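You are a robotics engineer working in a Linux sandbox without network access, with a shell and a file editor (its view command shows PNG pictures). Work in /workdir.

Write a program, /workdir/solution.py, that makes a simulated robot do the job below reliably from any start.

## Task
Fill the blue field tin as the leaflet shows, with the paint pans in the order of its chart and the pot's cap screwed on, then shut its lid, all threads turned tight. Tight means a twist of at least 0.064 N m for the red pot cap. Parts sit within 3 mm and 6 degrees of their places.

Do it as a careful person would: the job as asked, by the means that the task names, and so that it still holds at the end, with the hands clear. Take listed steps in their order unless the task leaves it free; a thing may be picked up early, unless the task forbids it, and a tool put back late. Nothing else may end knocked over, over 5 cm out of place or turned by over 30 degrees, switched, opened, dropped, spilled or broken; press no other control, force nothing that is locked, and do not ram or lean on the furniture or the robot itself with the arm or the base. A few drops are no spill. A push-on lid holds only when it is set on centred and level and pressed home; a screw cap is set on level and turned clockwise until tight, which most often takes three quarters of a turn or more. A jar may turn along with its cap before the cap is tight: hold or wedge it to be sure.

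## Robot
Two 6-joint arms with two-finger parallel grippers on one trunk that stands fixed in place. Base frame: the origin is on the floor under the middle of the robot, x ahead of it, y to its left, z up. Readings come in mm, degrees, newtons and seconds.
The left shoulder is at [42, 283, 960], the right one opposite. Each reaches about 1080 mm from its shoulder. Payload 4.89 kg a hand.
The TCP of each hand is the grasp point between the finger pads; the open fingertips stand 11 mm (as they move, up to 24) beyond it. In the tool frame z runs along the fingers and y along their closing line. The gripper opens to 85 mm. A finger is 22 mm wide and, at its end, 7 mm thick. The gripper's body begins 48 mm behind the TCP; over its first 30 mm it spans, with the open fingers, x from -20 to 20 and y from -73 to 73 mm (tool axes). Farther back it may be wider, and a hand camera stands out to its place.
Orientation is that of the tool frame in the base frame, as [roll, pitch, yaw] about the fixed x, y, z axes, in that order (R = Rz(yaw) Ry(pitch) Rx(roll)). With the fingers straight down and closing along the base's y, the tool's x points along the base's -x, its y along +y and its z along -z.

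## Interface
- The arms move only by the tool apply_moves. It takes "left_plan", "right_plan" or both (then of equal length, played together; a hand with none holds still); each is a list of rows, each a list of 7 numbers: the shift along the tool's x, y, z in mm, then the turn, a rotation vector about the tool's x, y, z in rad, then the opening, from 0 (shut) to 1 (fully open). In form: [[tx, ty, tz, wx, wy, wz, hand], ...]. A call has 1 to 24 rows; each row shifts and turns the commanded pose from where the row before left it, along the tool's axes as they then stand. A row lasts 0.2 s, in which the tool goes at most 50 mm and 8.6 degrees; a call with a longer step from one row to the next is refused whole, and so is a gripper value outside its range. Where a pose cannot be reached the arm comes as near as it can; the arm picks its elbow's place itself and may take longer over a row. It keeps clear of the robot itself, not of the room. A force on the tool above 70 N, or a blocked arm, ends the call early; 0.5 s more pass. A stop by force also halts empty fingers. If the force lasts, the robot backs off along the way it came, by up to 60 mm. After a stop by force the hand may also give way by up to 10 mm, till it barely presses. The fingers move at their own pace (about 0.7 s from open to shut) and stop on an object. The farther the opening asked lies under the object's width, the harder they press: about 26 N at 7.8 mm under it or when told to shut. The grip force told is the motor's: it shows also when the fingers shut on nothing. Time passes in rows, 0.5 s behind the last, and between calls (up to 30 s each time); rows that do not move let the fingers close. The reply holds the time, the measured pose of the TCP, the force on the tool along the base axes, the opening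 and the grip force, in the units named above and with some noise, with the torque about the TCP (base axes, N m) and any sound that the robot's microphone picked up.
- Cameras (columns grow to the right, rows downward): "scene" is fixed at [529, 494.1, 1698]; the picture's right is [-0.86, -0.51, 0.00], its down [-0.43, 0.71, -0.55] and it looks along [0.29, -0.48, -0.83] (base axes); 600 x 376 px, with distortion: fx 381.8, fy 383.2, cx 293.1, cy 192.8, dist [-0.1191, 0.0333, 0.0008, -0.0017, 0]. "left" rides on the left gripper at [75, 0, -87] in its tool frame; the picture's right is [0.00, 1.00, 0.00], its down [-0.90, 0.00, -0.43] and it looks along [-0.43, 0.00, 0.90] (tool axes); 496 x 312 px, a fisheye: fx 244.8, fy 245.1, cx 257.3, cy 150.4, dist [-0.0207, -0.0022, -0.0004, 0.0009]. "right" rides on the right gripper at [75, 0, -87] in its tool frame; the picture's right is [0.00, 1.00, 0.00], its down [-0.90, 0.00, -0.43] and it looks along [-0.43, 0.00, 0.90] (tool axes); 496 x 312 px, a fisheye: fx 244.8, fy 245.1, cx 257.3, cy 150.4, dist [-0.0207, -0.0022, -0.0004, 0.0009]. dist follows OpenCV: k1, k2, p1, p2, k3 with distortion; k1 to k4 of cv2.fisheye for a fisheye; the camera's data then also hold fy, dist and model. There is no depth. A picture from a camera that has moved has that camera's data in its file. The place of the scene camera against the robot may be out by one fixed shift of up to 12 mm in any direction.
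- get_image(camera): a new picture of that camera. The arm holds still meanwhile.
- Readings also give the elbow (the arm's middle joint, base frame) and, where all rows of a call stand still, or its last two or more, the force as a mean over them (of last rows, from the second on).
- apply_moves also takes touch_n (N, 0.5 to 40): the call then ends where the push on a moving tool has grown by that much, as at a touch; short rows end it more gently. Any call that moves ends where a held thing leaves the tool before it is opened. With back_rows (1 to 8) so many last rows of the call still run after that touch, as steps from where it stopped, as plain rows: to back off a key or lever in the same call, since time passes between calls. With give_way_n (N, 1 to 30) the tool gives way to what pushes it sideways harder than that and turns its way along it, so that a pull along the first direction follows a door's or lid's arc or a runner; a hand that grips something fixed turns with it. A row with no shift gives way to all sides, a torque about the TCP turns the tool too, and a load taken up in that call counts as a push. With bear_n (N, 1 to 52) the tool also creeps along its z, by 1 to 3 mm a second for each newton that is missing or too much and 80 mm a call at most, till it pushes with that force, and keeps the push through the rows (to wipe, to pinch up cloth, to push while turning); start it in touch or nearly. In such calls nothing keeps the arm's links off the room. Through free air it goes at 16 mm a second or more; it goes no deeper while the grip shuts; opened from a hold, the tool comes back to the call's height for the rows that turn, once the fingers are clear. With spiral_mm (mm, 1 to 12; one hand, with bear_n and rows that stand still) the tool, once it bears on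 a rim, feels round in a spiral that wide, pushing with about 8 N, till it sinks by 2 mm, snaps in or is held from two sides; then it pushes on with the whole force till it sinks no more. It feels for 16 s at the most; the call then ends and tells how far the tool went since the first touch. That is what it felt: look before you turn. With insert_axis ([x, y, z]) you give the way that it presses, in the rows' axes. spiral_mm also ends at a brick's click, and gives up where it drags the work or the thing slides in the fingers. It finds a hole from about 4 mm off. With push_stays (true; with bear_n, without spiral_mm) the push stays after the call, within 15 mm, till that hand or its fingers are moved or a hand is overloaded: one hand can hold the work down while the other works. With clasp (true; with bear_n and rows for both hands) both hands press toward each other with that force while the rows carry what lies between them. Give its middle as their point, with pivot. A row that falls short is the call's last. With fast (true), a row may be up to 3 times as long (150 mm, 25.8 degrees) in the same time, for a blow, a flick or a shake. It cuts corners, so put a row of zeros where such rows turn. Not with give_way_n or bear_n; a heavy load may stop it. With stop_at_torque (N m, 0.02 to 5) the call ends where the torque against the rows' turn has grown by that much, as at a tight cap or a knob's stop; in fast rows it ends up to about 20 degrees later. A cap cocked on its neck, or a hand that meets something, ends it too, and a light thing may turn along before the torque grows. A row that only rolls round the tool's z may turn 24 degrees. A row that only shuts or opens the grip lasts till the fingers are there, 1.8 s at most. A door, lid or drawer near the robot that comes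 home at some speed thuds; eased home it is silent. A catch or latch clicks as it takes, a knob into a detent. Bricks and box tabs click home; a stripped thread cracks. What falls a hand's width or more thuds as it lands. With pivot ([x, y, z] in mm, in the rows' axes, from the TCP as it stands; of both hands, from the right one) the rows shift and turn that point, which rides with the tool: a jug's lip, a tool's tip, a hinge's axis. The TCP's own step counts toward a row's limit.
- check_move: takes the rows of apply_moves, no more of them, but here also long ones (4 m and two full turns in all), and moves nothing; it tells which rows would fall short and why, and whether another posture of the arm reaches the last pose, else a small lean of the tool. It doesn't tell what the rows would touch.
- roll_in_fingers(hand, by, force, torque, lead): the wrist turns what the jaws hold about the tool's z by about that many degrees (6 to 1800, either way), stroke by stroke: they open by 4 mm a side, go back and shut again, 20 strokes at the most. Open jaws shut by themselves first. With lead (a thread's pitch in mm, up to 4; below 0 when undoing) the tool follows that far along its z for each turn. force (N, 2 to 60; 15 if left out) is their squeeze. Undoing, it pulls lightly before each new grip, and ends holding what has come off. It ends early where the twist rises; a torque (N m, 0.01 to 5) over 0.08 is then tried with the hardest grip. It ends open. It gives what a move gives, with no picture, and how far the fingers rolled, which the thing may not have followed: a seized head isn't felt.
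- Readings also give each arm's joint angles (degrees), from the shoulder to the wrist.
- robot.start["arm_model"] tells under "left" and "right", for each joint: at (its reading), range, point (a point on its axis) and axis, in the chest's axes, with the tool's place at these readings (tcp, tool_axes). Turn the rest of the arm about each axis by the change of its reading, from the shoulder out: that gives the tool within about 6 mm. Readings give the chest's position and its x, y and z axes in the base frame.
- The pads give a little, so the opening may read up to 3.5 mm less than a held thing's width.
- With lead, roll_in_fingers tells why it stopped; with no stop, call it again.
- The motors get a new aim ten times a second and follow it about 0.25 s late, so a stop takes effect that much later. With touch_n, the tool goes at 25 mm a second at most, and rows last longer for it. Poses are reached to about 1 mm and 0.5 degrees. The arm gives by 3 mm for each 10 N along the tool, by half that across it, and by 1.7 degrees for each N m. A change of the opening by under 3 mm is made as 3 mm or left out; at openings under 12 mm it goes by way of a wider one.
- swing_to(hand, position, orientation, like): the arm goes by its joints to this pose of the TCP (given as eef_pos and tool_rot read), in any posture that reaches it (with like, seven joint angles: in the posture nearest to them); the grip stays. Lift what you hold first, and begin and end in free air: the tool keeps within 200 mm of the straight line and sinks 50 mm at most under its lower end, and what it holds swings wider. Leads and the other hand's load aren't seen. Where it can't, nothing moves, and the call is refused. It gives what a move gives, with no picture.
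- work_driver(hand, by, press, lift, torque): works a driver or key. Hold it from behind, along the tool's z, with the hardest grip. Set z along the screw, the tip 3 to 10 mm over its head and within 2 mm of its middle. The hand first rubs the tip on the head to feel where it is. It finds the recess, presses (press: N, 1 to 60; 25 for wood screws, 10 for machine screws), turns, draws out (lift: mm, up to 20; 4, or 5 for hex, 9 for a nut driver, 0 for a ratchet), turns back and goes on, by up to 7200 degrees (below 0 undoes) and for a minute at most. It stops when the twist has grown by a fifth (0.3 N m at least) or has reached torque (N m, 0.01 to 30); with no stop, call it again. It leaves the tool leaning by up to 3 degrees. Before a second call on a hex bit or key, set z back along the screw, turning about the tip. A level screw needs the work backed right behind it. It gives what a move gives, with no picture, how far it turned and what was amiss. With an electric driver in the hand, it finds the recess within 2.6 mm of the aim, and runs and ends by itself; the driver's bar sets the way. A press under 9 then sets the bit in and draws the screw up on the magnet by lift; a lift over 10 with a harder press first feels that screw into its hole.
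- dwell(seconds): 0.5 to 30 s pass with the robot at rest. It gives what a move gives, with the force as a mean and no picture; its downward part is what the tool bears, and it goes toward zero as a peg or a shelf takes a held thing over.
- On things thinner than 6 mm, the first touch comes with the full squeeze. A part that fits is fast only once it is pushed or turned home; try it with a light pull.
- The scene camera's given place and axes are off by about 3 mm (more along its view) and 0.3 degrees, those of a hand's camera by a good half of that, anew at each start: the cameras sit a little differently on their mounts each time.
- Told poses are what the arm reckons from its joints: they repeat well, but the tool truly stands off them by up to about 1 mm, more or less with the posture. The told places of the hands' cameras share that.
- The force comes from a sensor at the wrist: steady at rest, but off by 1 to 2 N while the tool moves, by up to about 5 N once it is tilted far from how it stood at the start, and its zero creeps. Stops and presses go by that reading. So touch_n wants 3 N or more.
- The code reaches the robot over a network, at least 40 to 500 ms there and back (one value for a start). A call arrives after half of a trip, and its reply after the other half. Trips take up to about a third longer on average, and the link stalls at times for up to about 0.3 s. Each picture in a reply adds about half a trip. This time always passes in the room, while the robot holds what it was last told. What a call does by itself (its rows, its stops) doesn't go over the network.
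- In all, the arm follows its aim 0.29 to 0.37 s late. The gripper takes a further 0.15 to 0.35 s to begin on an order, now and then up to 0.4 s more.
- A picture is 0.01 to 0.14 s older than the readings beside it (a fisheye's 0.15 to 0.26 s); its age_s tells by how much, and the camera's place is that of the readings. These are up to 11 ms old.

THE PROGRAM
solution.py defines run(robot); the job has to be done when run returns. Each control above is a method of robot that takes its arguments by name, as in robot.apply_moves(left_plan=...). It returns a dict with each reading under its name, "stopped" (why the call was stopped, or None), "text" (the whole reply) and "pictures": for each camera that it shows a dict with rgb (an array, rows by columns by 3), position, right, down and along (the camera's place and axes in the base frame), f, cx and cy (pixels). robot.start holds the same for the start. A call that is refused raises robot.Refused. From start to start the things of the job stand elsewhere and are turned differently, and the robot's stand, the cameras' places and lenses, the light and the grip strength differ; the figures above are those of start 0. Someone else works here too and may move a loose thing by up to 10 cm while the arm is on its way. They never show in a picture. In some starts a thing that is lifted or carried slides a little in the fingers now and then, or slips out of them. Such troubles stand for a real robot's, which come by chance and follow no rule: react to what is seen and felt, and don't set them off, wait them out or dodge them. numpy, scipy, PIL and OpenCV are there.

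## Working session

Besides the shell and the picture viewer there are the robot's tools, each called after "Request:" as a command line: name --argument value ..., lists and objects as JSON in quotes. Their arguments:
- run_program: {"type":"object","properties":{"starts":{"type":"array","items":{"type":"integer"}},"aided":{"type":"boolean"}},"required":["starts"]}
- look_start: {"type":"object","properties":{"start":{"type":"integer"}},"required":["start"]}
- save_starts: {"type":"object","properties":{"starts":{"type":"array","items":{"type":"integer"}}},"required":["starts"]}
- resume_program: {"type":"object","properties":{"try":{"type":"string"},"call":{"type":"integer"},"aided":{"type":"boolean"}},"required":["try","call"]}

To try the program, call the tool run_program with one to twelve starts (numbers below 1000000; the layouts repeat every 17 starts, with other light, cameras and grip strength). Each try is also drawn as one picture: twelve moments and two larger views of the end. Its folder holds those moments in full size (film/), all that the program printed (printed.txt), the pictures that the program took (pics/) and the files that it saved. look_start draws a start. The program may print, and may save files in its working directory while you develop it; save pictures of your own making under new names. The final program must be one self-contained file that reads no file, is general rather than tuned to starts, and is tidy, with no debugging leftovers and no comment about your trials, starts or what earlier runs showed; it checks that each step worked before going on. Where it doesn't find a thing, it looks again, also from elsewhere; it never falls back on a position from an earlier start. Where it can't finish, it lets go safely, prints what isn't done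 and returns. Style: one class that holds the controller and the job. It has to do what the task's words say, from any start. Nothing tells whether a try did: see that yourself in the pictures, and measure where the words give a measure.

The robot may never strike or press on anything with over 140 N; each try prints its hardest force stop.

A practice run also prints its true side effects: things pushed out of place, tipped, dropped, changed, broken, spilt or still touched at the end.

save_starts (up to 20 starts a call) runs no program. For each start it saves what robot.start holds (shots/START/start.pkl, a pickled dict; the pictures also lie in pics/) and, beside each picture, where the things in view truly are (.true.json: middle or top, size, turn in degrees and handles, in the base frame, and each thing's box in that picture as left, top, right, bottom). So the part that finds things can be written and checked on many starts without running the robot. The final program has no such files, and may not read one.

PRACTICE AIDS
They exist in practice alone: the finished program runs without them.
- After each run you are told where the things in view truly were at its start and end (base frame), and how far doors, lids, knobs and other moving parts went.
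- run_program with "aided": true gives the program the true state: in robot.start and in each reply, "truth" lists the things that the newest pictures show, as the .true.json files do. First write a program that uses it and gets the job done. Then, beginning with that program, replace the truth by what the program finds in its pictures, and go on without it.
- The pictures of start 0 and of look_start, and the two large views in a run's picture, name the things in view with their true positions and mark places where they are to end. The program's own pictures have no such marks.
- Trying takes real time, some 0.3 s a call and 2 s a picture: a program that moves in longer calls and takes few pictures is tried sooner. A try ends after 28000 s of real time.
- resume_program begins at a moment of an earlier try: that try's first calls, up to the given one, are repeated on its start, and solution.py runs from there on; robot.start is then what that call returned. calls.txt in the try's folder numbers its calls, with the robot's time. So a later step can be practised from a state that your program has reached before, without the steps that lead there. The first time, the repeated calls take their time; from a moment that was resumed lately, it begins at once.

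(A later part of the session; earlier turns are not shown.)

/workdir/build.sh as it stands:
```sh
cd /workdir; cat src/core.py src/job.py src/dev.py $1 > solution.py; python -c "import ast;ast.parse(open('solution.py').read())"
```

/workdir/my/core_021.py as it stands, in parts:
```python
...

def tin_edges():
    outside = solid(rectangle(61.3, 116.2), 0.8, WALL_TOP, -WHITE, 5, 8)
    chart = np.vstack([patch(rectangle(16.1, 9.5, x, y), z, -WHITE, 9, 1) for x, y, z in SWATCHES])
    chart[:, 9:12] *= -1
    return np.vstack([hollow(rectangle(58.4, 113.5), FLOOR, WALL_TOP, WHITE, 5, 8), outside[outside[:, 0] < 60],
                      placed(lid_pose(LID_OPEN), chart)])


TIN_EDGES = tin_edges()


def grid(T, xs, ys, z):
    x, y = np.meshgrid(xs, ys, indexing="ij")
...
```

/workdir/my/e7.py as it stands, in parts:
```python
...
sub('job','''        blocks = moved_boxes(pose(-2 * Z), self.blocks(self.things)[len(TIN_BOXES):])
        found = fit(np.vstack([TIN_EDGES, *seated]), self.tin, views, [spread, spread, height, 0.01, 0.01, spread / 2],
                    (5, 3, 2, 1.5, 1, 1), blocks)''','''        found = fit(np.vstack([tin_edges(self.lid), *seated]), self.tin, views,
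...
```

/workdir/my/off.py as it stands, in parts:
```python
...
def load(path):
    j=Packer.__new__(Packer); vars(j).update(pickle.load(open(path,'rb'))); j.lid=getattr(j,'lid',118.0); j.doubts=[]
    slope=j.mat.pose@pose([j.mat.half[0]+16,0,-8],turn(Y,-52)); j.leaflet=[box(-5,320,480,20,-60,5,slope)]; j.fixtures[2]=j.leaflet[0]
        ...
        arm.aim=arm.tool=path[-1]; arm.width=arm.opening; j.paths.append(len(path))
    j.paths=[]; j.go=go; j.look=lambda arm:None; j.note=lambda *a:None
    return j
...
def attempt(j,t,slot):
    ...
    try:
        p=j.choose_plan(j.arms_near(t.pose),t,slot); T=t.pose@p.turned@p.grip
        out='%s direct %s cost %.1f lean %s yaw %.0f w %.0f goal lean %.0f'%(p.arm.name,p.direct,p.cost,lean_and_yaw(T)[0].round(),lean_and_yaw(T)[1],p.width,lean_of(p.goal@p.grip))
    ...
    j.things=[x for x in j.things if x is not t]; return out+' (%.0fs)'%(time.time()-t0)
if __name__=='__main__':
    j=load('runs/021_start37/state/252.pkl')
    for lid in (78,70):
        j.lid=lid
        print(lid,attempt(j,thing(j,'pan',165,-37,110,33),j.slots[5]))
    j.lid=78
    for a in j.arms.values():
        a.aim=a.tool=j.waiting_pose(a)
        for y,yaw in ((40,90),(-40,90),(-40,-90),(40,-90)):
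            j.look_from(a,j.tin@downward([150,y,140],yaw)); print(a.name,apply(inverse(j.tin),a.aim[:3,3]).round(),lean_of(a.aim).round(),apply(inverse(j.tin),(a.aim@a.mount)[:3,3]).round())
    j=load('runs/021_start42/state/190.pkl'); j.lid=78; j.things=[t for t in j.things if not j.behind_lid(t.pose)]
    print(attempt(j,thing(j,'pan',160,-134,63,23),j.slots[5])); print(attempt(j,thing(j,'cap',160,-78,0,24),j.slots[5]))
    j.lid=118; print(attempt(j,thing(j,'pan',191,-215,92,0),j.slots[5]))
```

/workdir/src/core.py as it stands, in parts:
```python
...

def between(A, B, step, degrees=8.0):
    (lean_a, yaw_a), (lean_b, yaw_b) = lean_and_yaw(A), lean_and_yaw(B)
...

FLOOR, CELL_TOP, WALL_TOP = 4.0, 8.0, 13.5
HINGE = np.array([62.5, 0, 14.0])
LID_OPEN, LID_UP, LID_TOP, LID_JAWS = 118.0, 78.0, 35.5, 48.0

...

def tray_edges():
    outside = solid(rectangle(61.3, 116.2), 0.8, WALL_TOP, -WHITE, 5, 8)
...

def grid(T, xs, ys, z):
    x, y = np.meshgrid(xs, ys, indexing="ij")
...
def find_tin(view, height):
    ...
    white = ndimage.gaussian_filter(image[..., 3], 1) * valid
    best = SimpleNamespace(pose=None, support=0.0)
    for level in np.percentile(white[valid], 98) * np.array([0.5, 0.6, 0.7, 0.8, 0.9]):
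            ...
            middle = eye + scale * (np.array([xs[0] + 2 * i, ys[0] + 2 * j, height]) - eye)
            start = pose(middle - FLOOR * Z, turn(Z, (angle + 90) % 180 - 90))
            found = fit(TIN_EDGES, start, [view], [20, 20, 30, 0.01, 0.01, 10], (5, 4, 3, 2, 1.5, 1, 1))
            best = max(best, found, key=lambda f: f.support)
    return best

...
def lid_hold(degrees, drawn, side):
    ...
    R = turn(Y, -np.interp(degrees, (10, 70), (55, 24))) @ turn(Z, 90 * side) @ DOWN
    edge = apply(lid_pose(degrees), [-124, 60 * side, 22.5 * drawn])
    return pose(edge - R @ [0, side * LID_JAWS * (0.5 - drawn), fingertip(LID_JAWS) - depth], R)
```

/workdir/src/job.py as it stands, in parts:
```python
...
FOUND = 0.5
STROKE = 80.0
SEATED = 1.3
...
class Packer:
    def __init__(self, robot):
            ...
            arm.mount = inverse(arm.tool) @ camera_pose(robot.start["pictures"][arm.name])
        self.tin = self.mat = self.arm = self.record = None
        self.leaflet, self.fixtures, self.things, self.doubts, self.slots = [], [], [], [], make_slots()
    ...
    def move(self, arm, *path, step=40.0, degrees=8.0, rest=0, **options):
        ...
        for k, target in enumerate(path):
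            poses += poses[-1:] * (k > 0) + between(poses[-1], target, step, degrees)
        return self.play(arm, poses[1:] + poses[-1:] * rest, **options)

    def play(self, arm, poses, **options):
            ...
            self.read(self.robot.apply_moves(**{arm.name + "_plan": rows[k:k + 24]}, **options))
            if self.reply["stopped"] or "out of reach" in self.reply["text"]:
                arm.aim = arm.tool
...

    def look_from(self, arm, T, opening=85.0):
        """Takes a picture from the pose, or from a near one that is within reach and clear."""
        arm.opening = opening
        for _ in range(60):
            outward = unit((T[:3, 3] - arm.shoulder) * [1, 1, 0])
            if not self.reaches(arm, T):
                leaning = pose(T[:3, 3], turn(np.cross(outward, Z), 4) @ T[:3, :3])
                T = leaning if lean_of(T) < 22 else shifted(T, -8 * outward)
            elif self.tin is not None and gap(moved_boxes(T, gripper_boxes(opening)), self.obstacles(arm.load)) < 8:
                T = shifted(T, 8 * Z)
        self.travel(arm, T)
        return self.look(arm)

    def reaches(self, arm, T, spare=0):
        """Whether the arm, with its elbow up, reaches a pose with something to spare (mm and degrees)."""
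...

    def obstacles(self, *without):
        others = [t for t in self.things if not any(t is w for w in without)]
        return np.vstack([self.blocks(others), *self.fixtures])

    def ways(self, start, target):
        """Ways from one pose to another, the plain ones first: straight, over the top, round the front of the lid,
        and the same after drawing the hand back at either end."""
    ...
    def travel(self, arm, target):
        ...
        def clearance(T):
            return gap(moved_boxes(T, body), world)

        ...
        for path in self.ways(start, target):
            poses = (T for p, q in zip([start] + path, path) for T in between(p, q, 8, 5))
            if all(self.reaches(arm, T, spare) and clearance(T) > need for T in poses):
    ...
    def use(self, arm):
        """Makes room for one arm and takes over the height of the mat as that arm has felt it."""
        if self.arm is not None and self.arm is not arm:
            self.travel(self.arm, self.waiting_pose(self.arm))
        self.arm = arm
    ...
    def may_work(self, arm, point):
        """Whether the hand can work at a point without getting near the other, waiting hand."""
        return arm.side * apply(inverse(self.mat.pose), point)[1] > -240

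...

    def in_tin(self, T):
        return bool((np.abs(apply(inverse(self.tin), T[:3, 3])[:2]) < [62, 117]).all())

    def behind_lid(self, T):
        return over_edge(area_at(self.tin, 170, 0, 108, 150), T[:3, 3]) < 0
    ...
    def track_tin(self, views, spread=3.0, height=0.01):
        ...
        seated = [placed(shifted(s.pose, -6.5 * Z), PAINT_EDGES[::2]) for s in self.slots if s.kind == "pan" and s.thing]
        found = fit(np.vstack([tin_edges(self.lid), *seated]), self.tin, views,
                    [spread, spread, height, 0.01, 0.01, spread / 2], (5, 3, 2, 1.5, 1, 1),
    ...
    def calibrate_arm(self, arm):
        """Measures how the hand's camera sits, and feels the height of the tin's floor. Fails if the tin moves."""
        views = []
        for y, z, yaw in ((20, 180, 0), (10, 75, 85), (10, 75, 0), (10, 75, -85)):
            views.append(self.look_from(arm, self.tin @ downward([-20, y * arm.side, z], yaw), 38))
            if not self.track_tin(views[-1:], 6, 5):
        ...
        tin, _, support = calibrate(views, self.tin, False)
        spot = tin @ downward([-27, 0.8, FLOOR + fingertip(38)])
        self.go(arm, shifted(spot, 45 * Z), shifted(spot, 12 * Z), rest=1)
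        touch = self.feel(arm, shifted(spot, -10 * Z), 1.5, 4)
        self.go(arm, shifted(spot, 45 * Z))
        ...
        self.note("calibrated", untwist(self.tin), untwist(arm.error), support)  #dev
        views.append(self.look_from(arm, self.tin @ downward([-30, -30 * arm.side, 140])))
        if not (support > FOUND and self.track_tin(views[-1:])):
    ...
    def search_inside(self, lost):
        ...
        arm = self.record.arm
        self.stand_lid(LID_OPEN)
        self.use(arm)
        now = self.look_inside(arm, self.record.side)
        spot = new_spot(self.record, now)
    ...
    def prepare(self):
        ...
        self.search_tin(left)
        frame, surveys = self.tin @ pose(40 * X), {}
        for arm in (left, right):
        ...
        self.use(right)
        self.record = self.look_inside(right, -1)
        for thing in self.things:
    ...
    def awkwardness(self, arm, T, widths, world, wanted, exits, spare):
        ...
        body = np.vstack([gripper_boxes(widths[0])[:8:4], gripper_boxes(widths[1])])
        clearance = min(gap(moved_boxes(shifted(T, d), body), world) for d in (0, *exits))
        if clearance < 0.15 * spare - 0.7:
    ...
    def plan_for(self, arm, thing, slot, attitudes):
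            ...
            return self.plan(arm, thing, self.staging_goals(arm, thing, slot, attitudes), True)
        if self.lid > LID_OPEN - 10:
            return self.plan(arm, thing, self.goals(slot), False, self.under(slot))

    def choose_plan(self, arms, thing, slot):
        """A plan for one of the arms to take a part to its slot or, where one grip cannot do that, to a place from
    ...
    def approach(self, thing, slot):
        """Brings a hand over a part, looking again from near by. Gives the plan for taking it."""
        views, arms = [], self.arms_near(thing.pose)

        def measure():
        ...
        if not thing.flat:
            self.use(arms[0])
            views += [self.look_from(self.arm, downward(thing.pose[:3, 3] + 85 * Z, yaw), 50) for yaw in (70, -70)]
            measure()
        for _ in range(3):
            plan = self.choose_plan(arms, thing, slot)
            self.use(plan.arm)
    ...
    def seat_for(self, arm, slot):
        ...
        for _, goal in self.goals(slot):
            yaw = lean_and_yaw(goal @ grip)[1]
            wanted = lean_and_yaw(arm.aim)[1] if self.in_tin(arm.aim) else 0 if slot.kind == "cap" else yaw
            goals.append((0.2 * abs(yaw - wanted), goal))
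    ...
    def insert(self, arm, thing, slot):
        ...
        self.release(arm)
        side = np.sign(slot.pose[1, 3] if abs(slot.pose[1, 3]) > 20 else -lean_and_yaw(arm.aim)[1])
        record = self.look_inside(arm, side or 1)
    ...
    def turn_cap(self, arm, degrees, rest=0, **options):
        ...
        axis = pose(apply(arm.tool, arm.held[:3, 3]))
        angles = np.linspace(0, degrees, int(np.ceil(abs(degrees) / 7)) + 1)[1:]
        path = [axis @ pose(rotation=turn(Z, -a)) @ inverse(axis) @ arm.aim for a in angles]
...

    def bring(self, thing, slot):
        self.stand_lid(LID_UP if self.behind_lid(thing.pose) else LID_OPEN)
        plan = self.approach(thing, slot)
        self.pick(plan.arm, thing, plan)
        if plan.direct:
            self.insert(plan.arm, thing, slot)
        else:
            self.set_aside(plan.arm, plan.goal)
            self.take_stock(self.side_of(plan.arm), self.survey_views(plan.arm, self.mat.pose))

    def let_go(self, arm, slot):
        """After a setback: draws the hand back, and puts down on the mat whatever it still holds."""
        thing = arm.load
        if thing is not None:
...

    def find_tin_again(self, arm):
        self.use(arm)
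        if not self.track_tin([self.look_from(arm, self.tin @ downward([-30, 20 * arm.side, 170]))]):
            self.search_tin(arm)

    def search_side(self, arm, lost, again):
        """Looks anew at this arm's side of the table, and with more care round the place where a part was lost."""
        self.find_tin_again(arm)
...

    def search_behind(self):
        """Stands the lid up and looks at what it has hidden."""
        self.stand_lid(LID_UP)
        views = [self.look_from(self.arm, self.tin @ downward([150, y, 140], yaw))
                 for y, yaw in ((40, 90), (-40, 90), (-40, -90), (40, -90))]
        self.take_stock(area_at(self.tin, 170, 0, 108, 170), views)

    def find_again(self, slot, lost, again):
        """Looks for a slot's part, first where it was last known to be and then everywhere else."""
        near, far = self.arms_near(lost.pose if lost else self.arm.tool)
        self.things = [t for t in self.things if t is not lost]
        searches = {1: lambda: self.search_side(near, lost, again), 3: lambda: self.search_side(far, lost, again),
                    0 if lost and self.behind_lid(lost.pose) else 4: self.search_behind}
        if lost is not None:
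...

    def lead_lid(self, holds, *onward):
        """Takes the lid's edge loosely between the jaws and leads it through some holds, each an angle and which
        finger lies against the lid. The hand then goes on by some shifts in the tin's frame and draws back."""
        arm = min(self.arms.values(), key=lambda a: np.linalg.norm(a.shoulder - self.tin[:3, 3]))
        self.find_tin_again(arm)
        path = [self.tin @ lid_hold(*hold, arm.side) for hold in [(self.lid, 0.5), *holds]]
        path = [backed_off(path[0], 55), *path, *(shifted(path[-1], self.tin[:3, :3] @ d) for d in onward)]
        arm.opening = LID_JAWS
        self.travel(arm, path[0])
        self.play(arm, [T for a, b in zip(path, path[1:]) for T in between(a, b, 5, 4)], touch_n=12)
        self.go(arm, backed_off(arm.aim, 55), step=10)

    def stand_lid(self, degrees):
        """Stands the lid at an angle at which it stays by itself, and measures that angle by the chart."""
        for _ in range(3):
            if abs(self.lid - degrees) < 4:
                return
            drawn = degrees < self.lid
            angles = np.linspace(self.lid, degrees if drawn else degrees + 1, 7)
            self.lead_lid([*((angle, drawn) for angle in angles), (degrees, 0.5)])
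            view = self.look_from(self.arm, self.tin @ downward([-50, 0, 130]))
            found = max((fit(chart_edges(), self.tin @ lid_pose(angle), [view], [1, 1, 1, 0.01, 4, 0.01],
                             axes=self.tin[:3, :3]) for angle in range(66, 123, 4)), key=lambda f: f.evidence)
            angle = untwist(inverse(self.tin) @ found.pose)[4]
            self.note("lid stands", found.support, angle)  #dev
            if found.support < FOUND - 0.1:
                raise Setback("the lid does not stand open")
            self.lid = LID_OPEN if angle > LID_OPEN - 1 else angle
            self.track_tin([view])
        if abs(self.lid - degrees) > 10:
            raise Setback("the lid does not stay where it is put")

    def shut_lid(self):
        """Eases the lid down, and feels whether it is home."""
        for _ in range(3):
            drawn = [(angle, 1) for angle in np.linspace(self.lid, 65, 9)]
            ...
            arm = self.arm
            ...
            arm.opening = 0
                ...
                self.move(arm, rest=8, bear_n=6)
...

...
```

```bash
cd /workdir && python - <<'E'
import json,glob
for f in glob.glob('shots/11/pics/*.true.json'):
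    print(f,[ (t['centre'],t['size'],t['yaw'],t['tilt']) for t in json.load(open(f))['things'] if 'tin' in t['name']])
E
cat > my/e9.py <<'E'
import sys; sys.path.insert(0,'my'); from ed import *
sub('core','LID_OPEN, LID_UP, LID_TOP, LID_JAWS = 118.0, 78.0, 35.5, 48.0','LID_OPEN, LID_LOW, LID_TOP, LID_JAWS = 118.0, 22.0, 35.5, 48.0')
s=open('src/core.py').read()
i=s.index('def tray_edges'); j=s.index('def grid(')
s=s[:i]+'''def tin_edges():
    outside = solid(rectangle(61.3, 116.2), 0.8, WALL_TOP, -WHITE, 5, 8)
    chart = np.vstack([patch(rectangle(16.1, 9.5, x, y), z, -WHITE, 9, 1) for x, y, z in SWATCHES])
    chart[:, 9:12] *= -1
    return np.vstack([hollow(rectangle(58.4, 113.5), FLOOR, WALL_TOP, WHITE, 5, 8), outside[outside[:, 0] < 60],
                      placed(lid_pose(LID_OPEN), chart)])


TIN_EDGES = tin_edges()


'''+s[j:]
s=s.replace('[-124, 60 * side, 22.5 * drawn]','[-124, 80 * side, 22.5 * drawn]')
open('src/core.py','w').write(s)
sub('job','np.vstack([tin_edges(self.lid), *seated])','np.vstack([TIN_EDGES, *seated])')
sub('job','''self.tin = self.mat = self.arm = self.record = None''','''self.tin = self.mat = self.arm = self.record = self.holder = None''')
sub('job','''            if self.reply["stopped"] or "out of reach" in self.reply["text"]:''','''            short = "bear_n" not in options and np.linalg.norm(arm.tool[:3, 3] - poses[:k + 24][-1][:3, 3]) > 15
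            if short or self.reply["stopped"] or "out of reach" in self.reply["text"]:''')
job('look_from','''
    def look_from(self, arm, T, opening=85.0):
        """Takes a picture from the pose, or from a near one that is within reach and clear."""
        arm.opening = opening
        for _ in range(60):
            outward = unit((T[:3, 3] - arm.shoulder) * [1, 1, 0])
            if not self.reaches(arm, T, SPARE):
                leaning = pose(T[:3, 3], turn(np.cross(outward, Z), 4) @ T[:3, :3])
                T = leaning if lean_of(T) < 22 else shifted(T, -8 * outward)
            elif self.tin is not None and gap(self.hand_boxes(arm, T, gripper_boxes(opening)), self.obstacles()) < 8:
                T = shifted(T, 8 * Z)
        self.travel(arm, T)
        return self.look(arm)
''')
job('reaches','''
    def wrist(self, arm, T):
        """For a pose of the hand: the joint at which the forearm meets the wrist, with its y axis across the arm."""
        z = T[:3, 2]
        centre = T[:3, 3] - 242 * z
        x, y, _ = centre - arm.shoulder
        heading = np.arctan2(y, x) + arm.side * np.arcsin(min(1, 133.9 / np.hypot(x, y)))
        across = np.array([-np.sin(heading), np.cos(heading), 0])
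        link = unit(np.cross(z, across))
        return pose(centre - 99.7 * link, np.c_[link, across, np.cross(link, across)]), np.degrees(heading)

    def reaches(self, arm, T, spare=0):
        """Whether the arm, with its elbow up, reaches a pose with something to spare (mm and degrees)."""
        (joint, heading), yaw = self.wrist(arm, T), lean_and_yaw(T)[1]
        return (np.linalg.norm(np.cross(joint[:3, 3] - arm.shoulder, joint[:3, 1])) < 812 - spare
                and abs(yaw) < 176 - spare and abs(yaw - heading) < 168 - spare)

    def hand_boxes(self, arm, T, body):
        """The boxes of a hand at a pose, with those of its wrist."""
        joints = box(-60, 60, -50 * arm.side, 185 * arm.side, -50, 50, self.wrist(arm, T)[0])
        return np.vstack([moved_boxes(T, body), joints])
''')
job('obstacles','''
    def obstacles(self, *without):
        others = [t for t in self.things if not any(t is w for w in without)]
        holder = [self.hand_boxes(self.holder, self.holder.tool, gripper_boxes(LID_JAWS))] if self.holder else []
        return np.vstack([self.blocks(others), *self.fixtures, *holder])
''')
sub('job','return gap(moved_boxes(T, body), world)','return gap(self.hand_boxes(arm, T, body), world)')
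sub('job','min(gap(moved_boxes(shifted(T, d), body), world) for d in (0, *exits))','min(gap(self.hand_boxes(arm, shifted(T, d), body), world) for d in (0, *exits))')
sub('job','''        if self.arm is not None and self.arm is not arm:
''','''        if self.arm is not None and self.arm is not arm and self.arm is not self.holder:
''')
sub('job','''return arm.side * apply(inverse(self.mat.pose), point)[1] > -240''','''return arm is not self.holder and arm.side * apply(inverse(self.mat.pose), point)[1] > -240''')
job('behind_lid','''
    def behind_lid(self):
        return area_at(self.tin, 160, 0, 120, 190)
''')
sub('job','''        self.stand_lid(LID_OPEN)
        self.use(arm)
        now =''','''        self.open_lid()
        self.use(arm)
        now =''')
sub('job','''        if self.lid > LID_OPEN - 10:
''','''        if self.holder is None:
''')
job('choose_plan','''
    def choose_plan(self, thing, slot):
        """A plan for one of the arms to take a part to its slot or, where one grip cannot do that, to a place from
        which it can be done. Where the lid is in the way, the other hand holds it down."""
        arms = self.arms_near(thing.pose)
        for attitudes, arm in itertools.product(([], [np.eye(3)], [ON_SIDE, ON_SIDE.T]), arms):
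            plan = self.may_work(arm, thing.pose[:3, 3]) and self.plan_for(arm, thing, slot, attitudes)
            if plan:
                plan.arm, plan.direct = arm, not attitudes
                self.note("PLAN", slot.name, arm.name, plan.direct, plan.cost, "flat" * thing.flat, np.r_[lean_and_yaw(thing.pose @ plan.turned @ plan.grip)], np.r_[lean_and_yaw(plan.goal @ plan.grip)], plan.opening, inverse(plan.grip)[:3, 3])  #dev
                return plan
        if self.holder is arms[1] or over_edge(self.behind_lid(), thing.pose[:3, 3]) > 0:
            raise Setback(f"the {slot.name} cannot be taken where it lies")
        self.lower_lid(arms[1])
        return self.choose_plan(thing, slot)
''')
sub('job','''        views, arms = [], self.arms_near(thing.pose)
''','''        views = []
''')
sub('job','''            self.use(arms[0])
''','''            self.use(next(arm for arm in self.arms_near(thing.pose) if arm is not self.holder))
''')
sub('job','self.choose_plan(arms, thing, slot)','self.choose_plan(thing, slot)')
job('bring','''
    def bring(self, thing, slot):
        if over_edge(self.behind_lid(), thing.pose[:3, 3]) > 0:
            self.open_lid()
        plan = self.approach(thing, slot)
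        self.pick(plan.arm, thing, plan)
        if plan.direct:
            self.insert(plan.arm, thing, slot)
        else:
            self.set_aside(plan.arm, plan.goal)
            self.take_stock(self.side_of(plan.arm), self.survey_views(plan.arm, self.mat.pose))
            self.open_lid()
''')
job('find_tin_again','''
    def find_tin_again(self, arm):
        self.open_lid()
        self.use(arm)
        if not self.track_tin([self.look_from(arm, self.tin @ downward([-30, 20 * arm.side, 170]))]):
            self.search_tin(arm)
''')
job('search_behind','''
    def search_behind(self):
        """Has one hand hold the lid down while the other looks at what the lid has hidden."""
        if self.holder is None:
            self.lower_lid(self.arms["left"])
        arm = next(arm for arm in self.arms.values() if arm is not self.holder)
        self.use(arm)
        views = [self.look_from(arm, self.tin @ downward([x, y * arm.side, 120], yaw * arm.side))
                 for x, y, yaw in ((110, 90, 0), (170, 70, -80), (150, -20, -65))]
        self.take_stock(self.behind_lid(), views)
''')
sub('job','0 if lost and self.behind_lid(lost.pose) else 4: self.search_behind}','0 if self.holder else 4: self.search_behind}')
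job('lead_lid','''
    def lead_lid(self, holds, *onward):
        """Leads the lid through some holds, each an angle and which finger lies against the lid, and then moves the
        hand on by some shifts in the tin's frame."""
        arm = self.holder
        path = [arm.aim] + [self.tin @ lid_hold(*hold, arm.side) for hold in holds]
        path += [shifted(path[-1], self.tin[:3, :3] @ d) for d in onward]
        self.play(arm, [T for a, b in zip(path, path[1:]) for T in between(a, b, 5, 4)], touch_n=12)

    def lower_lid(self, arm):
        """Takes the open lid's edge loosely between the jaws and eases it down till it rests on the lower finger."""
        self.find_tin_again(arm)
        arm.opening = LID_JAWS
        self.travel(arm, backed_off(self.tin @ lid_hold(LID_OPEN, 0.5, arm.side), 55))
        self.holder, self.lid = arm, LID_LOW
        self.lead_lid([(LID_OPEN, 0.5), *((angle, 1) for angle in np.linspace(LID_OPEN, 65, 9)),
                       *((angle, 0) for angle in (55, 47, 39, 31, LID_LOW))])

    def leave_lid(self, degrees):
        arm, self.holder, self.lid = self.holder, None, degrees
        self.go(arm, backed_off(arm.aim, 55), step=10)
        return arm

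    def open_lid(self):
        """If a hand holds the lid down, it leads the lid back to its stop."""
        if self.holder is not None:
            self.use(self.holder)
            self.lead_lid([*((angle, 0) for angle in np.linspace(LID_LOW, LID_OPEN, 13)), (LID_OPEN, 0.5)])
            self.find_tin_again(self.leave_lid(LID_OPEN))
''')
s=open('src/job.py').read(); i=s.index('    def stand_lid'); j=s.index('    def shut_lid'); open('src/job.py','w').write(s[:i]+s[j:])
job('shut_lid','''
    def shut_lid(self):
        """Eases the lid down, and feels whether it is home."""
        arm = min(self.arms.values(), key=lambda a: np.linalg.norm(a.shoulder - self.tin[:3, 3]))
        for _ in range(3):
            self.lower_lid(arm)
            self.lead_lid([(angle, 0) for angle in (17, 12, 8, 4, 1.5)], -25 * X)
            self.leave_lid(LID_OPEN)
            spot = self.tin @ downward([-45, 0, LID_TOP + fingertip(0)], 90 * arm.side)
            arm.opening = 0
            self.go(arm, shifted(arm.aim, 40 * Z), shifted(spot, 110 * Z), rest=2)
            if self.feel(arm, shifted(spot, -5 * Z), 5, 4) is not None:
                self.move(arm, rest=8, bear_n=6)
            height = arm.tool[2, 3] - spot[2, 3]
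            self.note("lid", height)  #dev
            self.go(arm, shifted(spot, 110 * Z))
            if abs(height) < 2:
                self.lid = 0
                return
            if height > 0:
                break
        raise Setback("the lid does not shut")
''')
sub('job','''    def park(self):
''','''    def park(self):
        self.open_lid()
''')
E
python my/e9.py && sh build.sh && python - <<'E'
import re
s=open('my/off.py').read()
s=s.replace("j.doubts=[]","j.doubts=[]; j.holder=None").replace("j.choose_plan(j.arms_near(t.pose),t,slot)","j.choose_plan(t,slot)")
s=s.replace("    j.paths=[]; j.go=go;","""    def play(arm,poses,**k):
        arm.aim=arm.tool=poses[-1]; arm.width=arm.opening; bad=[i for i,T in enumerate(poses) if not j.reaches(arm,T)]
        if bad: print('UNREACHABLE',bad)
    j.play=play; j.track_tin=lambda *a:True
    j.paths=[]; j.go=go;""")
s=s[:s.index("if __name__")]+'''if __name__=='__main__':
    j=load('runs/021_start37/state/252.pkl')
    for a in j.arms.values(): a.aim=a.tool=j.waiting_pose(a)
    j.take_stock=lambda *a:None
    look=j.look_from
    def lf(a,T,*k):
        look(a,T,*k); print(a.name,apply(inverse(j.tin),a.aim[:3,3]).round(),lean_of(a.aim).round(),apply(inverse(j.tin),(a.aim@a.mount)[:3,3]).round(),j.paths[-1])
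    j.look_from=lf
    j.search_behind()
    print(attempt(j,thing(j,'pan',165,-37,110,33),j.slots[5]))
    for yaw in (0,45): print(attempt(j,thing(j,'pan',180,-10,yaw,0),j.slots[5]))
    print(attempt(j,thing(j,'pan',120,50,30,0),j.slots[5]),j.holder.name); j.search_behind()
    j.open_lid()
    j=load('runs/021_start42/state/190.pkl'); j.things=[t for t in j.things if over_edge(j.behind_lid(),t.pose[:3,3])>0]
    for a in j.arms.values(): a.aim=a.tool=j.waiting_pose(a)
    print(attempt(j,thing(j,'pan',160,-134,63,23),j.slots[5]),bool(j.holder)); print(attempt(j,thing(j,'cap',160,-78,0,24),j.slots[4]),bool(j.holder))
'''
open('my/off.py','w').write(s)
E
python my/off.py
```

```text
shots/11/pics/000_scene.true.json [([863.0, -15.0, 769.0], [232.0, 125.0, 22.0], 89.0, 0)]
shots/11/pics/000_right.true.json [([863.0, -15.0, 769.0], [232.0, 125.0, 22.0], 89.0, 0)]
shots/11/pics/000_left.true.json [([863.0, -15.0, 769.0], [232.0, 125.0, 22.0], 89.0, 0)]
left [-30.  20. 170.] 0.0 [-106.   20.  258.] 1
right [110. -90. 120.] 4.0 [ 30. -93. 203.] 1
right [170. -70. 120.] 20.0 [ 132. -155.  189.] 1
right [143.  16. 120.] 24.0 [ 85. -67. 176.] 1
right direct False cost 12.1 lean [ 15. -15.   0.] yaw 15 w 30 goal lean 20 paths [1, 3] (30s)
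 FAIL the paint pan 6 cannot be taken where it lies (42s)
 FAIL the paint pan 6 cannot be taken where it lies (41s)
left [-30.  20. 170.] 0.0 [-106.   20.  258.] 1
right [-30. -20. 170.] 0.0 [-105.  -20.  258.] 1
left direct False cost 0.2 lean [-0. -0.  0.] yaw 30 w 19 goal lean 0 paths [1, 3] (42s) right
left [110.  90. 120.] 0.0 [ 34.  90. 208.] 1
left [170.  70. 120.] 12.0 [140. 150. 198.] 1
left [150. -20. 120.] 16.0 [ 98.  58. 189.] 1
right [-30. -20. 170.] 0.0 [-105.  -20.  258.] 1
right direct False cost 12.2 lean [27.  8. -0.] yaw 58 w 19 goal lean 0 paths [1, 1] (32s) False
right direct False cost 5.0 lean [10.  6. -0.] yaw 28 w 28 goal lean 5 paths [1, 1] (24s) True
```

View /workdir/shots/11/pics/000_scene.png

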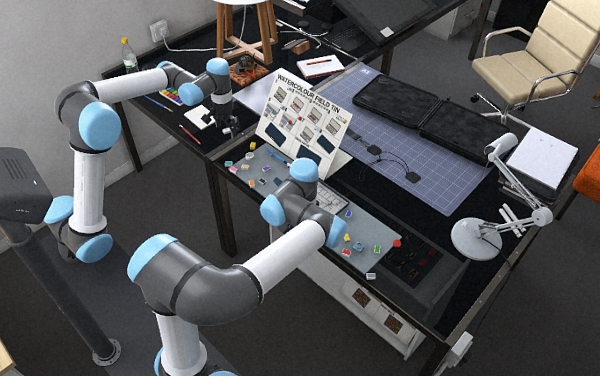

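Request:
look_start --start 11

```text
clock: 0.0
left_eef_pos: [707.9, 331.7, 997.7]
left_tool_rot: [180.0, 0.0, -180.0]
left_contact_force: [0.0, 0.0, 0.0]
left_ft_torque: [0.0, 0.0, 0.0]
left_grip_width: 85.2
left_grasp_force: 0.0
left_joint angles: [-4.1, 22.7, 0.0, 83.9, 106.6, 90.0, -4.1]
left_elbow: [224.1, 424.9, 1352.1]
right_eef_pos: [556.9, -212.3, 998.8]
right_tool_rot: [180.0, 0.0, 180.0]
right_contact_force: [0.0, 0.0, 0.0]
right_ft_torque: [0.0, 0.0, 0.0]
right_grip_width: 85.2
right_grasp_force: 0.0
right_joint angles: [8.3, 7.5, 0.0, 103.5, 111.0, 90.0, 8.2]
right_elbow: [113.9, -404.9, 1380.9]
chest position: [-0.1, 0.0, 960.1]
chest axes: [[1.0, 0.0, 0.0], [0.0, 1.0, 0.0], [0.0, 0.0, 1.0]]
pictures: runs/023_start11/pics/000_scene.png, runs/023_start11/pics/000_right.png, runs/023_start11/pics/000_left.png
```

```bash
cd /workdir && python - <<'E'
import cv2,numpy as np
ims=[cv2.imread(f'runs/023_start11/pics/000_{n}.png') for n in ('left','right')]
print([i.shape for i in ims])
cv2.imwrite('pics/a.png',cv2.resize(np.hstack(ims),None,fx=1.5,fy=1.5,interpolation=cv2.INTER_CUBIC))
import json,glob
T={}
for f in glob.glob(f'shots/11/pics/*.true.json'):
    for t in json.load(open(f))['things']: T[t['name']]=t
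for n,t in T.items(): print(n,t['centre'],t['yaw'],t['tilt'])
E
```

```text
[(312, 496, 3), (312, 496, 3)]
blue field tin [863.0, -15.0, 769.0] 89.0 0
yellow paint pan [782.0, -230.0, 764.0] -30.0 0
orange paint pan [721.0, 222.0, 764.0] 147.0 0
red paint pan [732.0, -273.0, 764.0] 21.0 0
pink paint pan [721.0, 334.0, 764.0] 15.0 0
purple paint pan [820.0, 238.0, 764.0] -103.0 0
blue paint pan [874.0, -165.0, 764.0] -67.0 0
teal paint pan [734.0, 383.0, 756.0] -136.0 0
green paint pan [821.0, -345.0, 764.0] 124.0 0
beige paint pan [766.0, 311.0, 764.0] -147.0 0
brown paint pan [794.0, -162.0, 764.0] 106.0 0
grey paint pan [722.0, -395.0, 756.0] 48.0 0
black paint pan [760.0, 200.0, 764.0] -177.0 0
small wiping sponge [882.0, 392.0, 758.0] -52.0 0
little mixing dish [822.0, 346.0, 765.0] 56.0 0
square water pot [781.0, -290.0, 770.0] -85.0 0
```

View /workdir/pics/a.png

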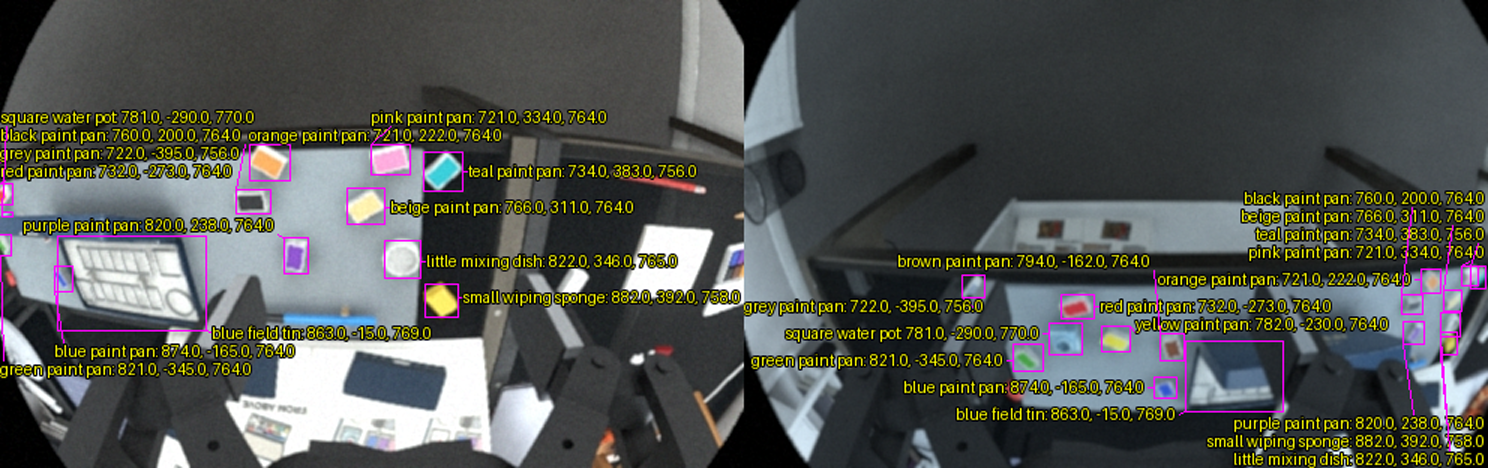

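```bash
cd /workdir && cat > my/e10.py <<'E'
import sys; sys.path.insert(0,'my'); from ed import *
s=open('src/core.py').read(); i=s.index('def between('); j=s.index('FLOOR, CELL_TOP'); open('src/core.py','w').write(s[:i]+s[j:])
core('lid_hold','''
def lid_hold(degrees, drawn, side, facing):
    """The hand's pose in the tin's frame with one side of the lid between the jaws. With `drawn` at 1 the upper
    finger lies against the lid, at 0 the lower one; near the end the lid slides off the lower finger's tip."""
    lid, depth = lid_pose(degrees), np.interp(degrees, (4, 11, 22), (2, 10, 18))
    along = turn(X, -55 * side) @ -Z
    upper = unit(np.cross(along, lid[:3, 0])) * side
    closing = -upper * side * facing
    edge = apply(lid, [-105, 116.5 * side, 22.5 * drawn])
    return pose(edge + upper * LID_JAWS * (0.5 - drawn) - along * (fingertip(LID_JAWS) - depth),
                np.c_[np.cross(closing, along), closing, along])
''')
sub('core','''            start = pose(middle - FLOOR * Z, turn(Z, (angle + 90) % 180 - 90))
            found = fit(TIN_EDGES, start, [view], [20, 20, 30, 0.01, 0.01, 10], (5, 4, 3, 2, 1.5, 1, 1))
            best = max(best, found, key=lambda f: f.support)
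''','''            for yaw in (angle, angle + 180):
                found = fit(TIN_EDGES, pose(middle - FLOOR * Z, turn(Z, yaw)), [view], [20, 20, 30, 0.01, 0.01, 10],
                            (5, 4, 3, 2, 1.5, 1, 1))
                best = max(best, found, key=lambda f: f.evidence)
''')
sub('core','best = SimpleNamespace(pose=None, support=0.0)','best = SimpleNamespace(pose=None, support=0.0, evidence=0.0)')
sub('job','STROKE = 80.0','STROKE = 100.0\nWRIST = 172.0')
sub('job','''poses += poses[-1:] * (k > 0) + between(poses[-1], target, step, degrees)
        return self.play(arm, poses[1:] + poses[-1:] * rest, **options)
''','''poses += poses[-1:] * (k > 0) + self.between(arm, poses[-1], target, step, degrees)
        return self.play(arm, poses[1:] + poses[-1:] * rest, **options)

    def between(self, arm, A, B, step, degrees):
        """Poses on the way from A to B, turning the way round that the wrist allows."""
        ends = []
        for T in (A, B):
            (lean, yaw), wrist = lean_and_yaw(T), self.wrist(arm, T)
            ends.append(np.r_[T[:3, 3], lean, yaw + 360 * round((wrist.heading + wrist.roll - yaw) / 360)])
        change = ends[1] - ends[0]
        rows = max(np.linalg.norm(change[:3]) / step, (np.linalg.norm(change[3:6]) + abs(change[6])) / degrees)
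        return [pose(p[:3], turn(p[3:6], 1) @ turn(Z, p[6]) @ DOWN)
                for p in np.linspace(*ends, max(1, int(np.ceil(rows))) + 1)[1:]]
''')
sub('job','for T in between(p, q, 8, 5))','for T in self.between(arm, p, q, 8, 5))')
sub('job','for T in between(a, b, 5, 4)]','for T in self.between(arm, a, b, 5, 4)]')
job('wrist','''
    def wrist(self, arm, T):
        """For a pose of the hand: the heading of the arm, the roll of its last joint, and the joint at which the
        forearm meets the wrist, with its y axis across the arm."""
        centre = T[:3, 3] - 242 * T[:3, 2]
        x, y, _ = centre - arm.shoulder
        heading = np.arctan2(y, x) + arm.side * np.arcsin(min(1, 133.9 / np.hypot(x, y)))
        across = np.array([-np.sin(heading), np.cos(heading), 0])
        link = unit(np.cross(T[:3, 2], across))
        roll = np.arctan2(-link @ T[:3, 1], -link @ T[:3, 0])
        return SimpleNamespace(heading=np.degrees(heading), roll=np.degrees(roll),
                               joint=pose(centre - 99.7 * link, np.c_[link, across, np.cross(link, across)]))
''')
job('reaches','''
    def reaches(self, arm, T, spare=0):
        """Whether the arm, with its elbow up, reaches a pose with something to spare (mm and half degrees)."""
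        wrist = self.wrist(arm, T)
        stretch = np.linalg.norm(np.cross(wrist.joint[:3, 3] - arm.shoulder, wrist.joint[:3, 1]))
        return stretch < 812 - spare and abs(wrist.roll) < WRIST - spare / 2
''')
sub('job','self.wrist(arm, T)[0])','self.wrist(arm, T).joint)')
sub('job','''            outward = unit((T[:3, 3] - arm.shoulder) * [1, 1, 0])
            if not self.reaches(arm, T, SPARE):
''','''            outward, roll = unit((T[:3, 3] - arm.shoulder) * [1, 1, 0]), self.wrist(arm, T).roll
            if abs(roll) > WRIST - SPARE:
                T = T @ pose(rotation=turn(Z, 3 * np.sign(roll)))
            elif not self.reaches(arm, T, SPARE):
''')
sub('job','''    def in_tin(self, T):''','''    def facing(self):
        """1 if the open tin faces the robot, -1 if it has its hinge toward the robot."""
        return np.sign(self.tin[0, 0])

    def over_tin(self, arm, x, y, z, yaw=0):
        """A pose of the hand in the tin's frame, with y counted toward the arm's own side."""
        return self.tin @ downward([x, y * arm.side * self.facing(), z], yaw)

    def yaw_over_tin(self, T):
        return lean_and_yaw(inverse(self.tin) @ T)[1]

    def in_tin(self, T):''')
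sub('job','self.tin @ downward([-20, y * arm.side, z], yaw), 38)','self.over_tin(arm, -20, y, z, yaw), 38)')
sub('job','''        spot = tin @ downward([-27, 0.8, FLOOR + fingertip(38)])
        self.go(arm, shifted(spot, 45 * Z), shifted(spot, 12 * Z), rest=1)
''','''        spot = tin @ downward([-27 * self.facing(), 0.8, FLOOR + fingertip(38)])
        self.travel(arm, shifted(spot, 45 * Z))
        self.go(arm, shifted(spot, 12 * Z), rest=1)
''')
sub('job','self.tin @ downward([-30, -30 * arm.side, 140])','self.over_tin(arm, -30, -30, 140)')
sub('job','self.tin @ downward([-30, 20 * arm.side, 170])','self.over_tin(arm, -30, 20, 170)')
sub('job','frame, surveys = self.tin @ pose(40 * X), {}','frame, surveys = self.tin @ pose(40 * X, turn(Z, 90 - 90 * self.facing())), {}')
sub('job','self.record = self.look_inside(right, -1)','self.record = self.look_inside(right, -self.facing())')
sub('job','''            yaw = lean_and_yaw(goal @ grip)[1]
            wanted = lean_and_yaw(arm.aim)[1] if''','''            yaw = self.yaw_over_tin(goal @ grip)
            wanted = self.yaw_over_tin(arm.aim) if''')
sub('job','else -lean_and_yaw(arm.aim)[1])','else -self.yaw_over_tin(arm.aim))')
sub('job','''        views = [self.look_from(arm, self.tin @ downward([x, y * arm.side, 120], yaw * arm.side))
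''','''        views = [self.look_from(arm, self.over_tin(arm, x, y, 120, yaw * arm.side * self.facing()))
''')
job('screw','''
    def free_turn(self, arm, way):
        """How far the hand can turn clockwise (way 1) or back (way -1) before its wrist or the lid stops it."""
        return max(0.0, min(WRIST - 3 + way * self.wrist(arm, arm.aim).roll, STROKE + way * self.yaw_over_tin(arm.aim)))

    def screw(self, arm):
        """Screws the held cap on, stroke by stroke. Once it gets stiff, small steps go on till the twist is tight."""
        width, free = KINDS["cap"].size[0], arm.torque[2]
        for _ in range(14):
            if not self.turn_cap(arm, self.free_turn(arm, 1), stop_at_torque=0.06):
                self.note("stiff", arm.tool[:3, 3] - self.tin[:3, 3], lean_and_yaw(arm.tool)[1], 100 * arm.torque)  #dev
                twists = []
                while len(twists) < 15 and self.free_turn(arm, 1) > 0:
                    self.turn_cap(arm, 2, rest=4)
                    twists.append(arm.torque[2] - free)
                    self.note("step", lean_and_yaw(arm.tool)[1], arm.force, 100 * arm.torque, 100 * free)  #dev
                    if len(twists) > 1 and min(twists[-2:]) > TIGHT:
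                        return
            self.note("stroke", arm.tool[:3, 3] - self.tin[:3, 3], lean_and_yaw(arm.tool)[1], arm.force, 100 * arm.torque)  #dev
            self.set_grip(arm, width + 10)
            above = [*apply(arm.tool, arm.held[:3, 3])[:2], self.tin[2, 3] + 24.5 + fingertip(width)]
            self.go(arm, downward(above, lean_and_yaw(arm.aim)[1] + self.free_turn(arm, -1)))
            self.trim(arm)
            free = arm.torque[2]
            self.set_grip(arm, width - SQUEEZE)
            arm.held[:2, 3] = 0
        raise Setback("the cap does not get tight")
''')
sub('job','''np.linspace(0, degrees, int(np.ceil(abs(degrees) / 7)) + 1)[1:]''','''np.linspace(0, degrees, int(degrees / 7) + 2)[1:]''')
job('lead_lid','''
    def hold_for(self, arm, degrees, drawn):
        return self.tin @ lid_hold(degrees, drawn, arm.side * self.facing(), self.facing())

    def lead_lid(self, holds):
        """Leads the lid through some holds, each an angle and which finger lies against the lid."""
        arm = self.holder
        path = [arm.aim] + [self.hold_for(arm, *hold) for hold in holds]
        self.play(arm, [T for a, b in zip(path, path[1:]) for T in self.between(arm, a, b, 5, 4)], touch_n=12)
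''')
sub('job','backed_off(self.tin @ lid_hold(LID_OPEN, 0.5, arm.side), 55)','backed_off(self.hold_for(arm, LID_OPEN, 0.5), 55)')
sub('job',"Takes the open lid's edge loosely","Takes the open lid's side loosely")
sub('job','''            self.lead_lid([(angle, 0) for angle in (17, 12, 8, 4, 1.5)], -25 * X)
            self.leave_lid(LID_OPEN)
            spot = self.tin @ downward([-45, 0, LID_TOP + fingertip(0)], 90 * arm.side)
            arm.opening = 0
            self.go(arm, shifted(arm.aim, 40 * Z), shifted(spot, 110 * Z), rest=2)
''','''            self.lead_lid([(angle, 0) for angle in (16, 11, 7, 4)])
            self.go(arm, shifted(arm.aim, 15 * arm.side * self.facing() * self.tin[:3, 1]), step=3)
            self.leave_lid(LID_OPEN)
            spot = downward(self.over_tin(arm, -30 - 15 * self.facing(), 70, LID_TOP + fingertip(0))[:3, 3])
            arm.opening = 0
            self.go(arm, shifted(arm.aim, 40 * Z), shifted(spot, 60 * Z), rest=2)
''')
sub('job','self.go(arm, shifted(spot, 110 * Z))','self.go(arm, shifted(spot, 60 * Z))')
E
python my/e10.py && sh build.sh && cat > my/d7.py <<'E'
import sys; sys.path.insert(0,'my'); from off import *
for side in (1,-1):
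  for f in (1,-1):
    for a in (118,65,22,4):
        T=pose(rotation=turn(Z,90-90*f))@lid_hold(a,0,side,f); print(side,f,a,T[:3,3].round(),'z',T[:3,2].round(2),'x',T[:3,0].round(2),round(lean_and_yaw(T)[1]),np.linalg.det(T).round(2), round(gap(moved_boxes(lid_hold(a,0.5,side,f),gripper_boxes(48)),tin_boxes(a)),1),round(gap(moved_boxes(lid_hold(a,0,side,f),gripper_boxes(48)),tin_boxes(a)[:7]),1))
E
python my/d7.py; python my/off.py
```

```text
1 1 118 [132. 127.  98.] z [ 0.  -0.8 -0.6] x [ 0.5 -0.5  0.7] 123 1.0 1.0 75.3
1 1 65 [ 39. 112. 121.] z [ 0.  -0.8 -0.6] x [-0.5 -0.5  0.7] 60 1.0 5.8 73.8
1 1 22 [-27. 106.  74.] z [ 0.  -0.8 -0.6] x [-0.9 -0.2  0.3] 18 1.0 -2.0 20.4
1 1 4 [-41. 118.  52.] z [ 0.  -0.8 -0.6] x [-1.  -0.   0.1] 3 1.0 7.0 2.7
1 -1 118 [-132. -127.   98.] z [ 0.   0.8 -0.6] x [ 0.5 -0.5 -0.7] 123 1.0 1.0 75.3
1 -1 65 [ -39. -112.  121.] z [ 0.   0.8 -0.6] x [-0.5 -0.5 -0.7] 60 1.0 5.8 73.8
1 -1 22 [  27. -106.   74.] z [ 0.   0.8 -0.6] x [-0.9 -0.2 -0.3] 18 1.0 -2.0 20.4
1 -1 4 [  41. -118.   52.] z [ 0.   0.8 -0.6] x [-1.  -0.  -0.1] 3 1.0 7.0 2.7
-1 1 118 [ 132. -127.   98.] z [ 0.   0.8 -0.6] x [0.5 0.5 0.7] -123 1.0 1.0 75.3
-1 1 65 [  39. -112.  121.] z [ 0.   0.8 -0.6] x [-0.5  0.5  0.7] -60 1.0 5.8 74.5
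-1 1 22 [ -27. -106.   74.] z [ 0.   0.8 -0.6] x [-0.9  0.2  0.3] -18 1.0 -2.0 20.4
-1 1 4 [ -41. -118.   52.] z [ 0.   0.8 -0.6] x [-1.   0.   0.1] -3 1.0 7.0 2.7
-1 -1 118 [-132.  127.   98.] z [-0.  -0.8 -0.6] x [ 0.5  0.5 -0.7] -123 1.0 1.0 75.3
-1 -1 65 [-39. 112. 121.] z [-0.  -0.8 -0.6] x [-0.5  0.5 -0.7] -60 1.0 5.8 74.5
-1 -1 22 [ 27. 106.  74.] z [-0.  -0.8 -0.6] x [-0.9  0.2 -0.3] -18 1.0 -2.0 20.4
-1 -1 4 [ 41. 118.  52.] z [-0.  -0.8 -0.6] x [-1.   0.  -0.1] -3 1.0 7.0 2.7
left [-30.  20. 170.] 0.0 [-106.   20.  258.] 1
right [110. -90. 120.] 4.0 [ 30. -93. 203.] 1
right [170. -70. 120.] 20.0 [ 132. -155.  189.] 1
right [143.  16. 120.] 24.0 [ 85. -67. 176.] 1
right direct False cost 12.1 lean [ 15. -15.   0.] yaw 15 w 30 goal lean 20 paths [1, 3] (31s)
right direct False cost 13.8 lean [  0. -30.   0.] yaw -180 w 19 goal lean 0 paths [1, 3] (28s)
 FAIL the paint pan 6 cannot be taken where it lies (45s)
right direct False cost 7.4 lean [ 10. -17.   0.] yaw 30 w 19 goal lean 5 paths [1, 3] (16s) left
right [110. -90. 120.] 4.0 [ 30. -93. 203.] 1
right [170. -70. 120.] 20.0 [ 132. -155.  189.] 1
right [143.  16. 120.] 24.0 [ 85. -67. 176.] 1
left [-30.  20. 170.] 0.0 [-106.   20.  258.] 2
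right direct False cost 12.2 lean [27.  8. -0.] yaw 58 w 19 goal lean 0 paths [1, 1] (31s) False
right direct False cost 5.0 lean [10.  6. -0.] yaw 28 w 28 goal lean 5 paths [1, 1] (20s) True
```

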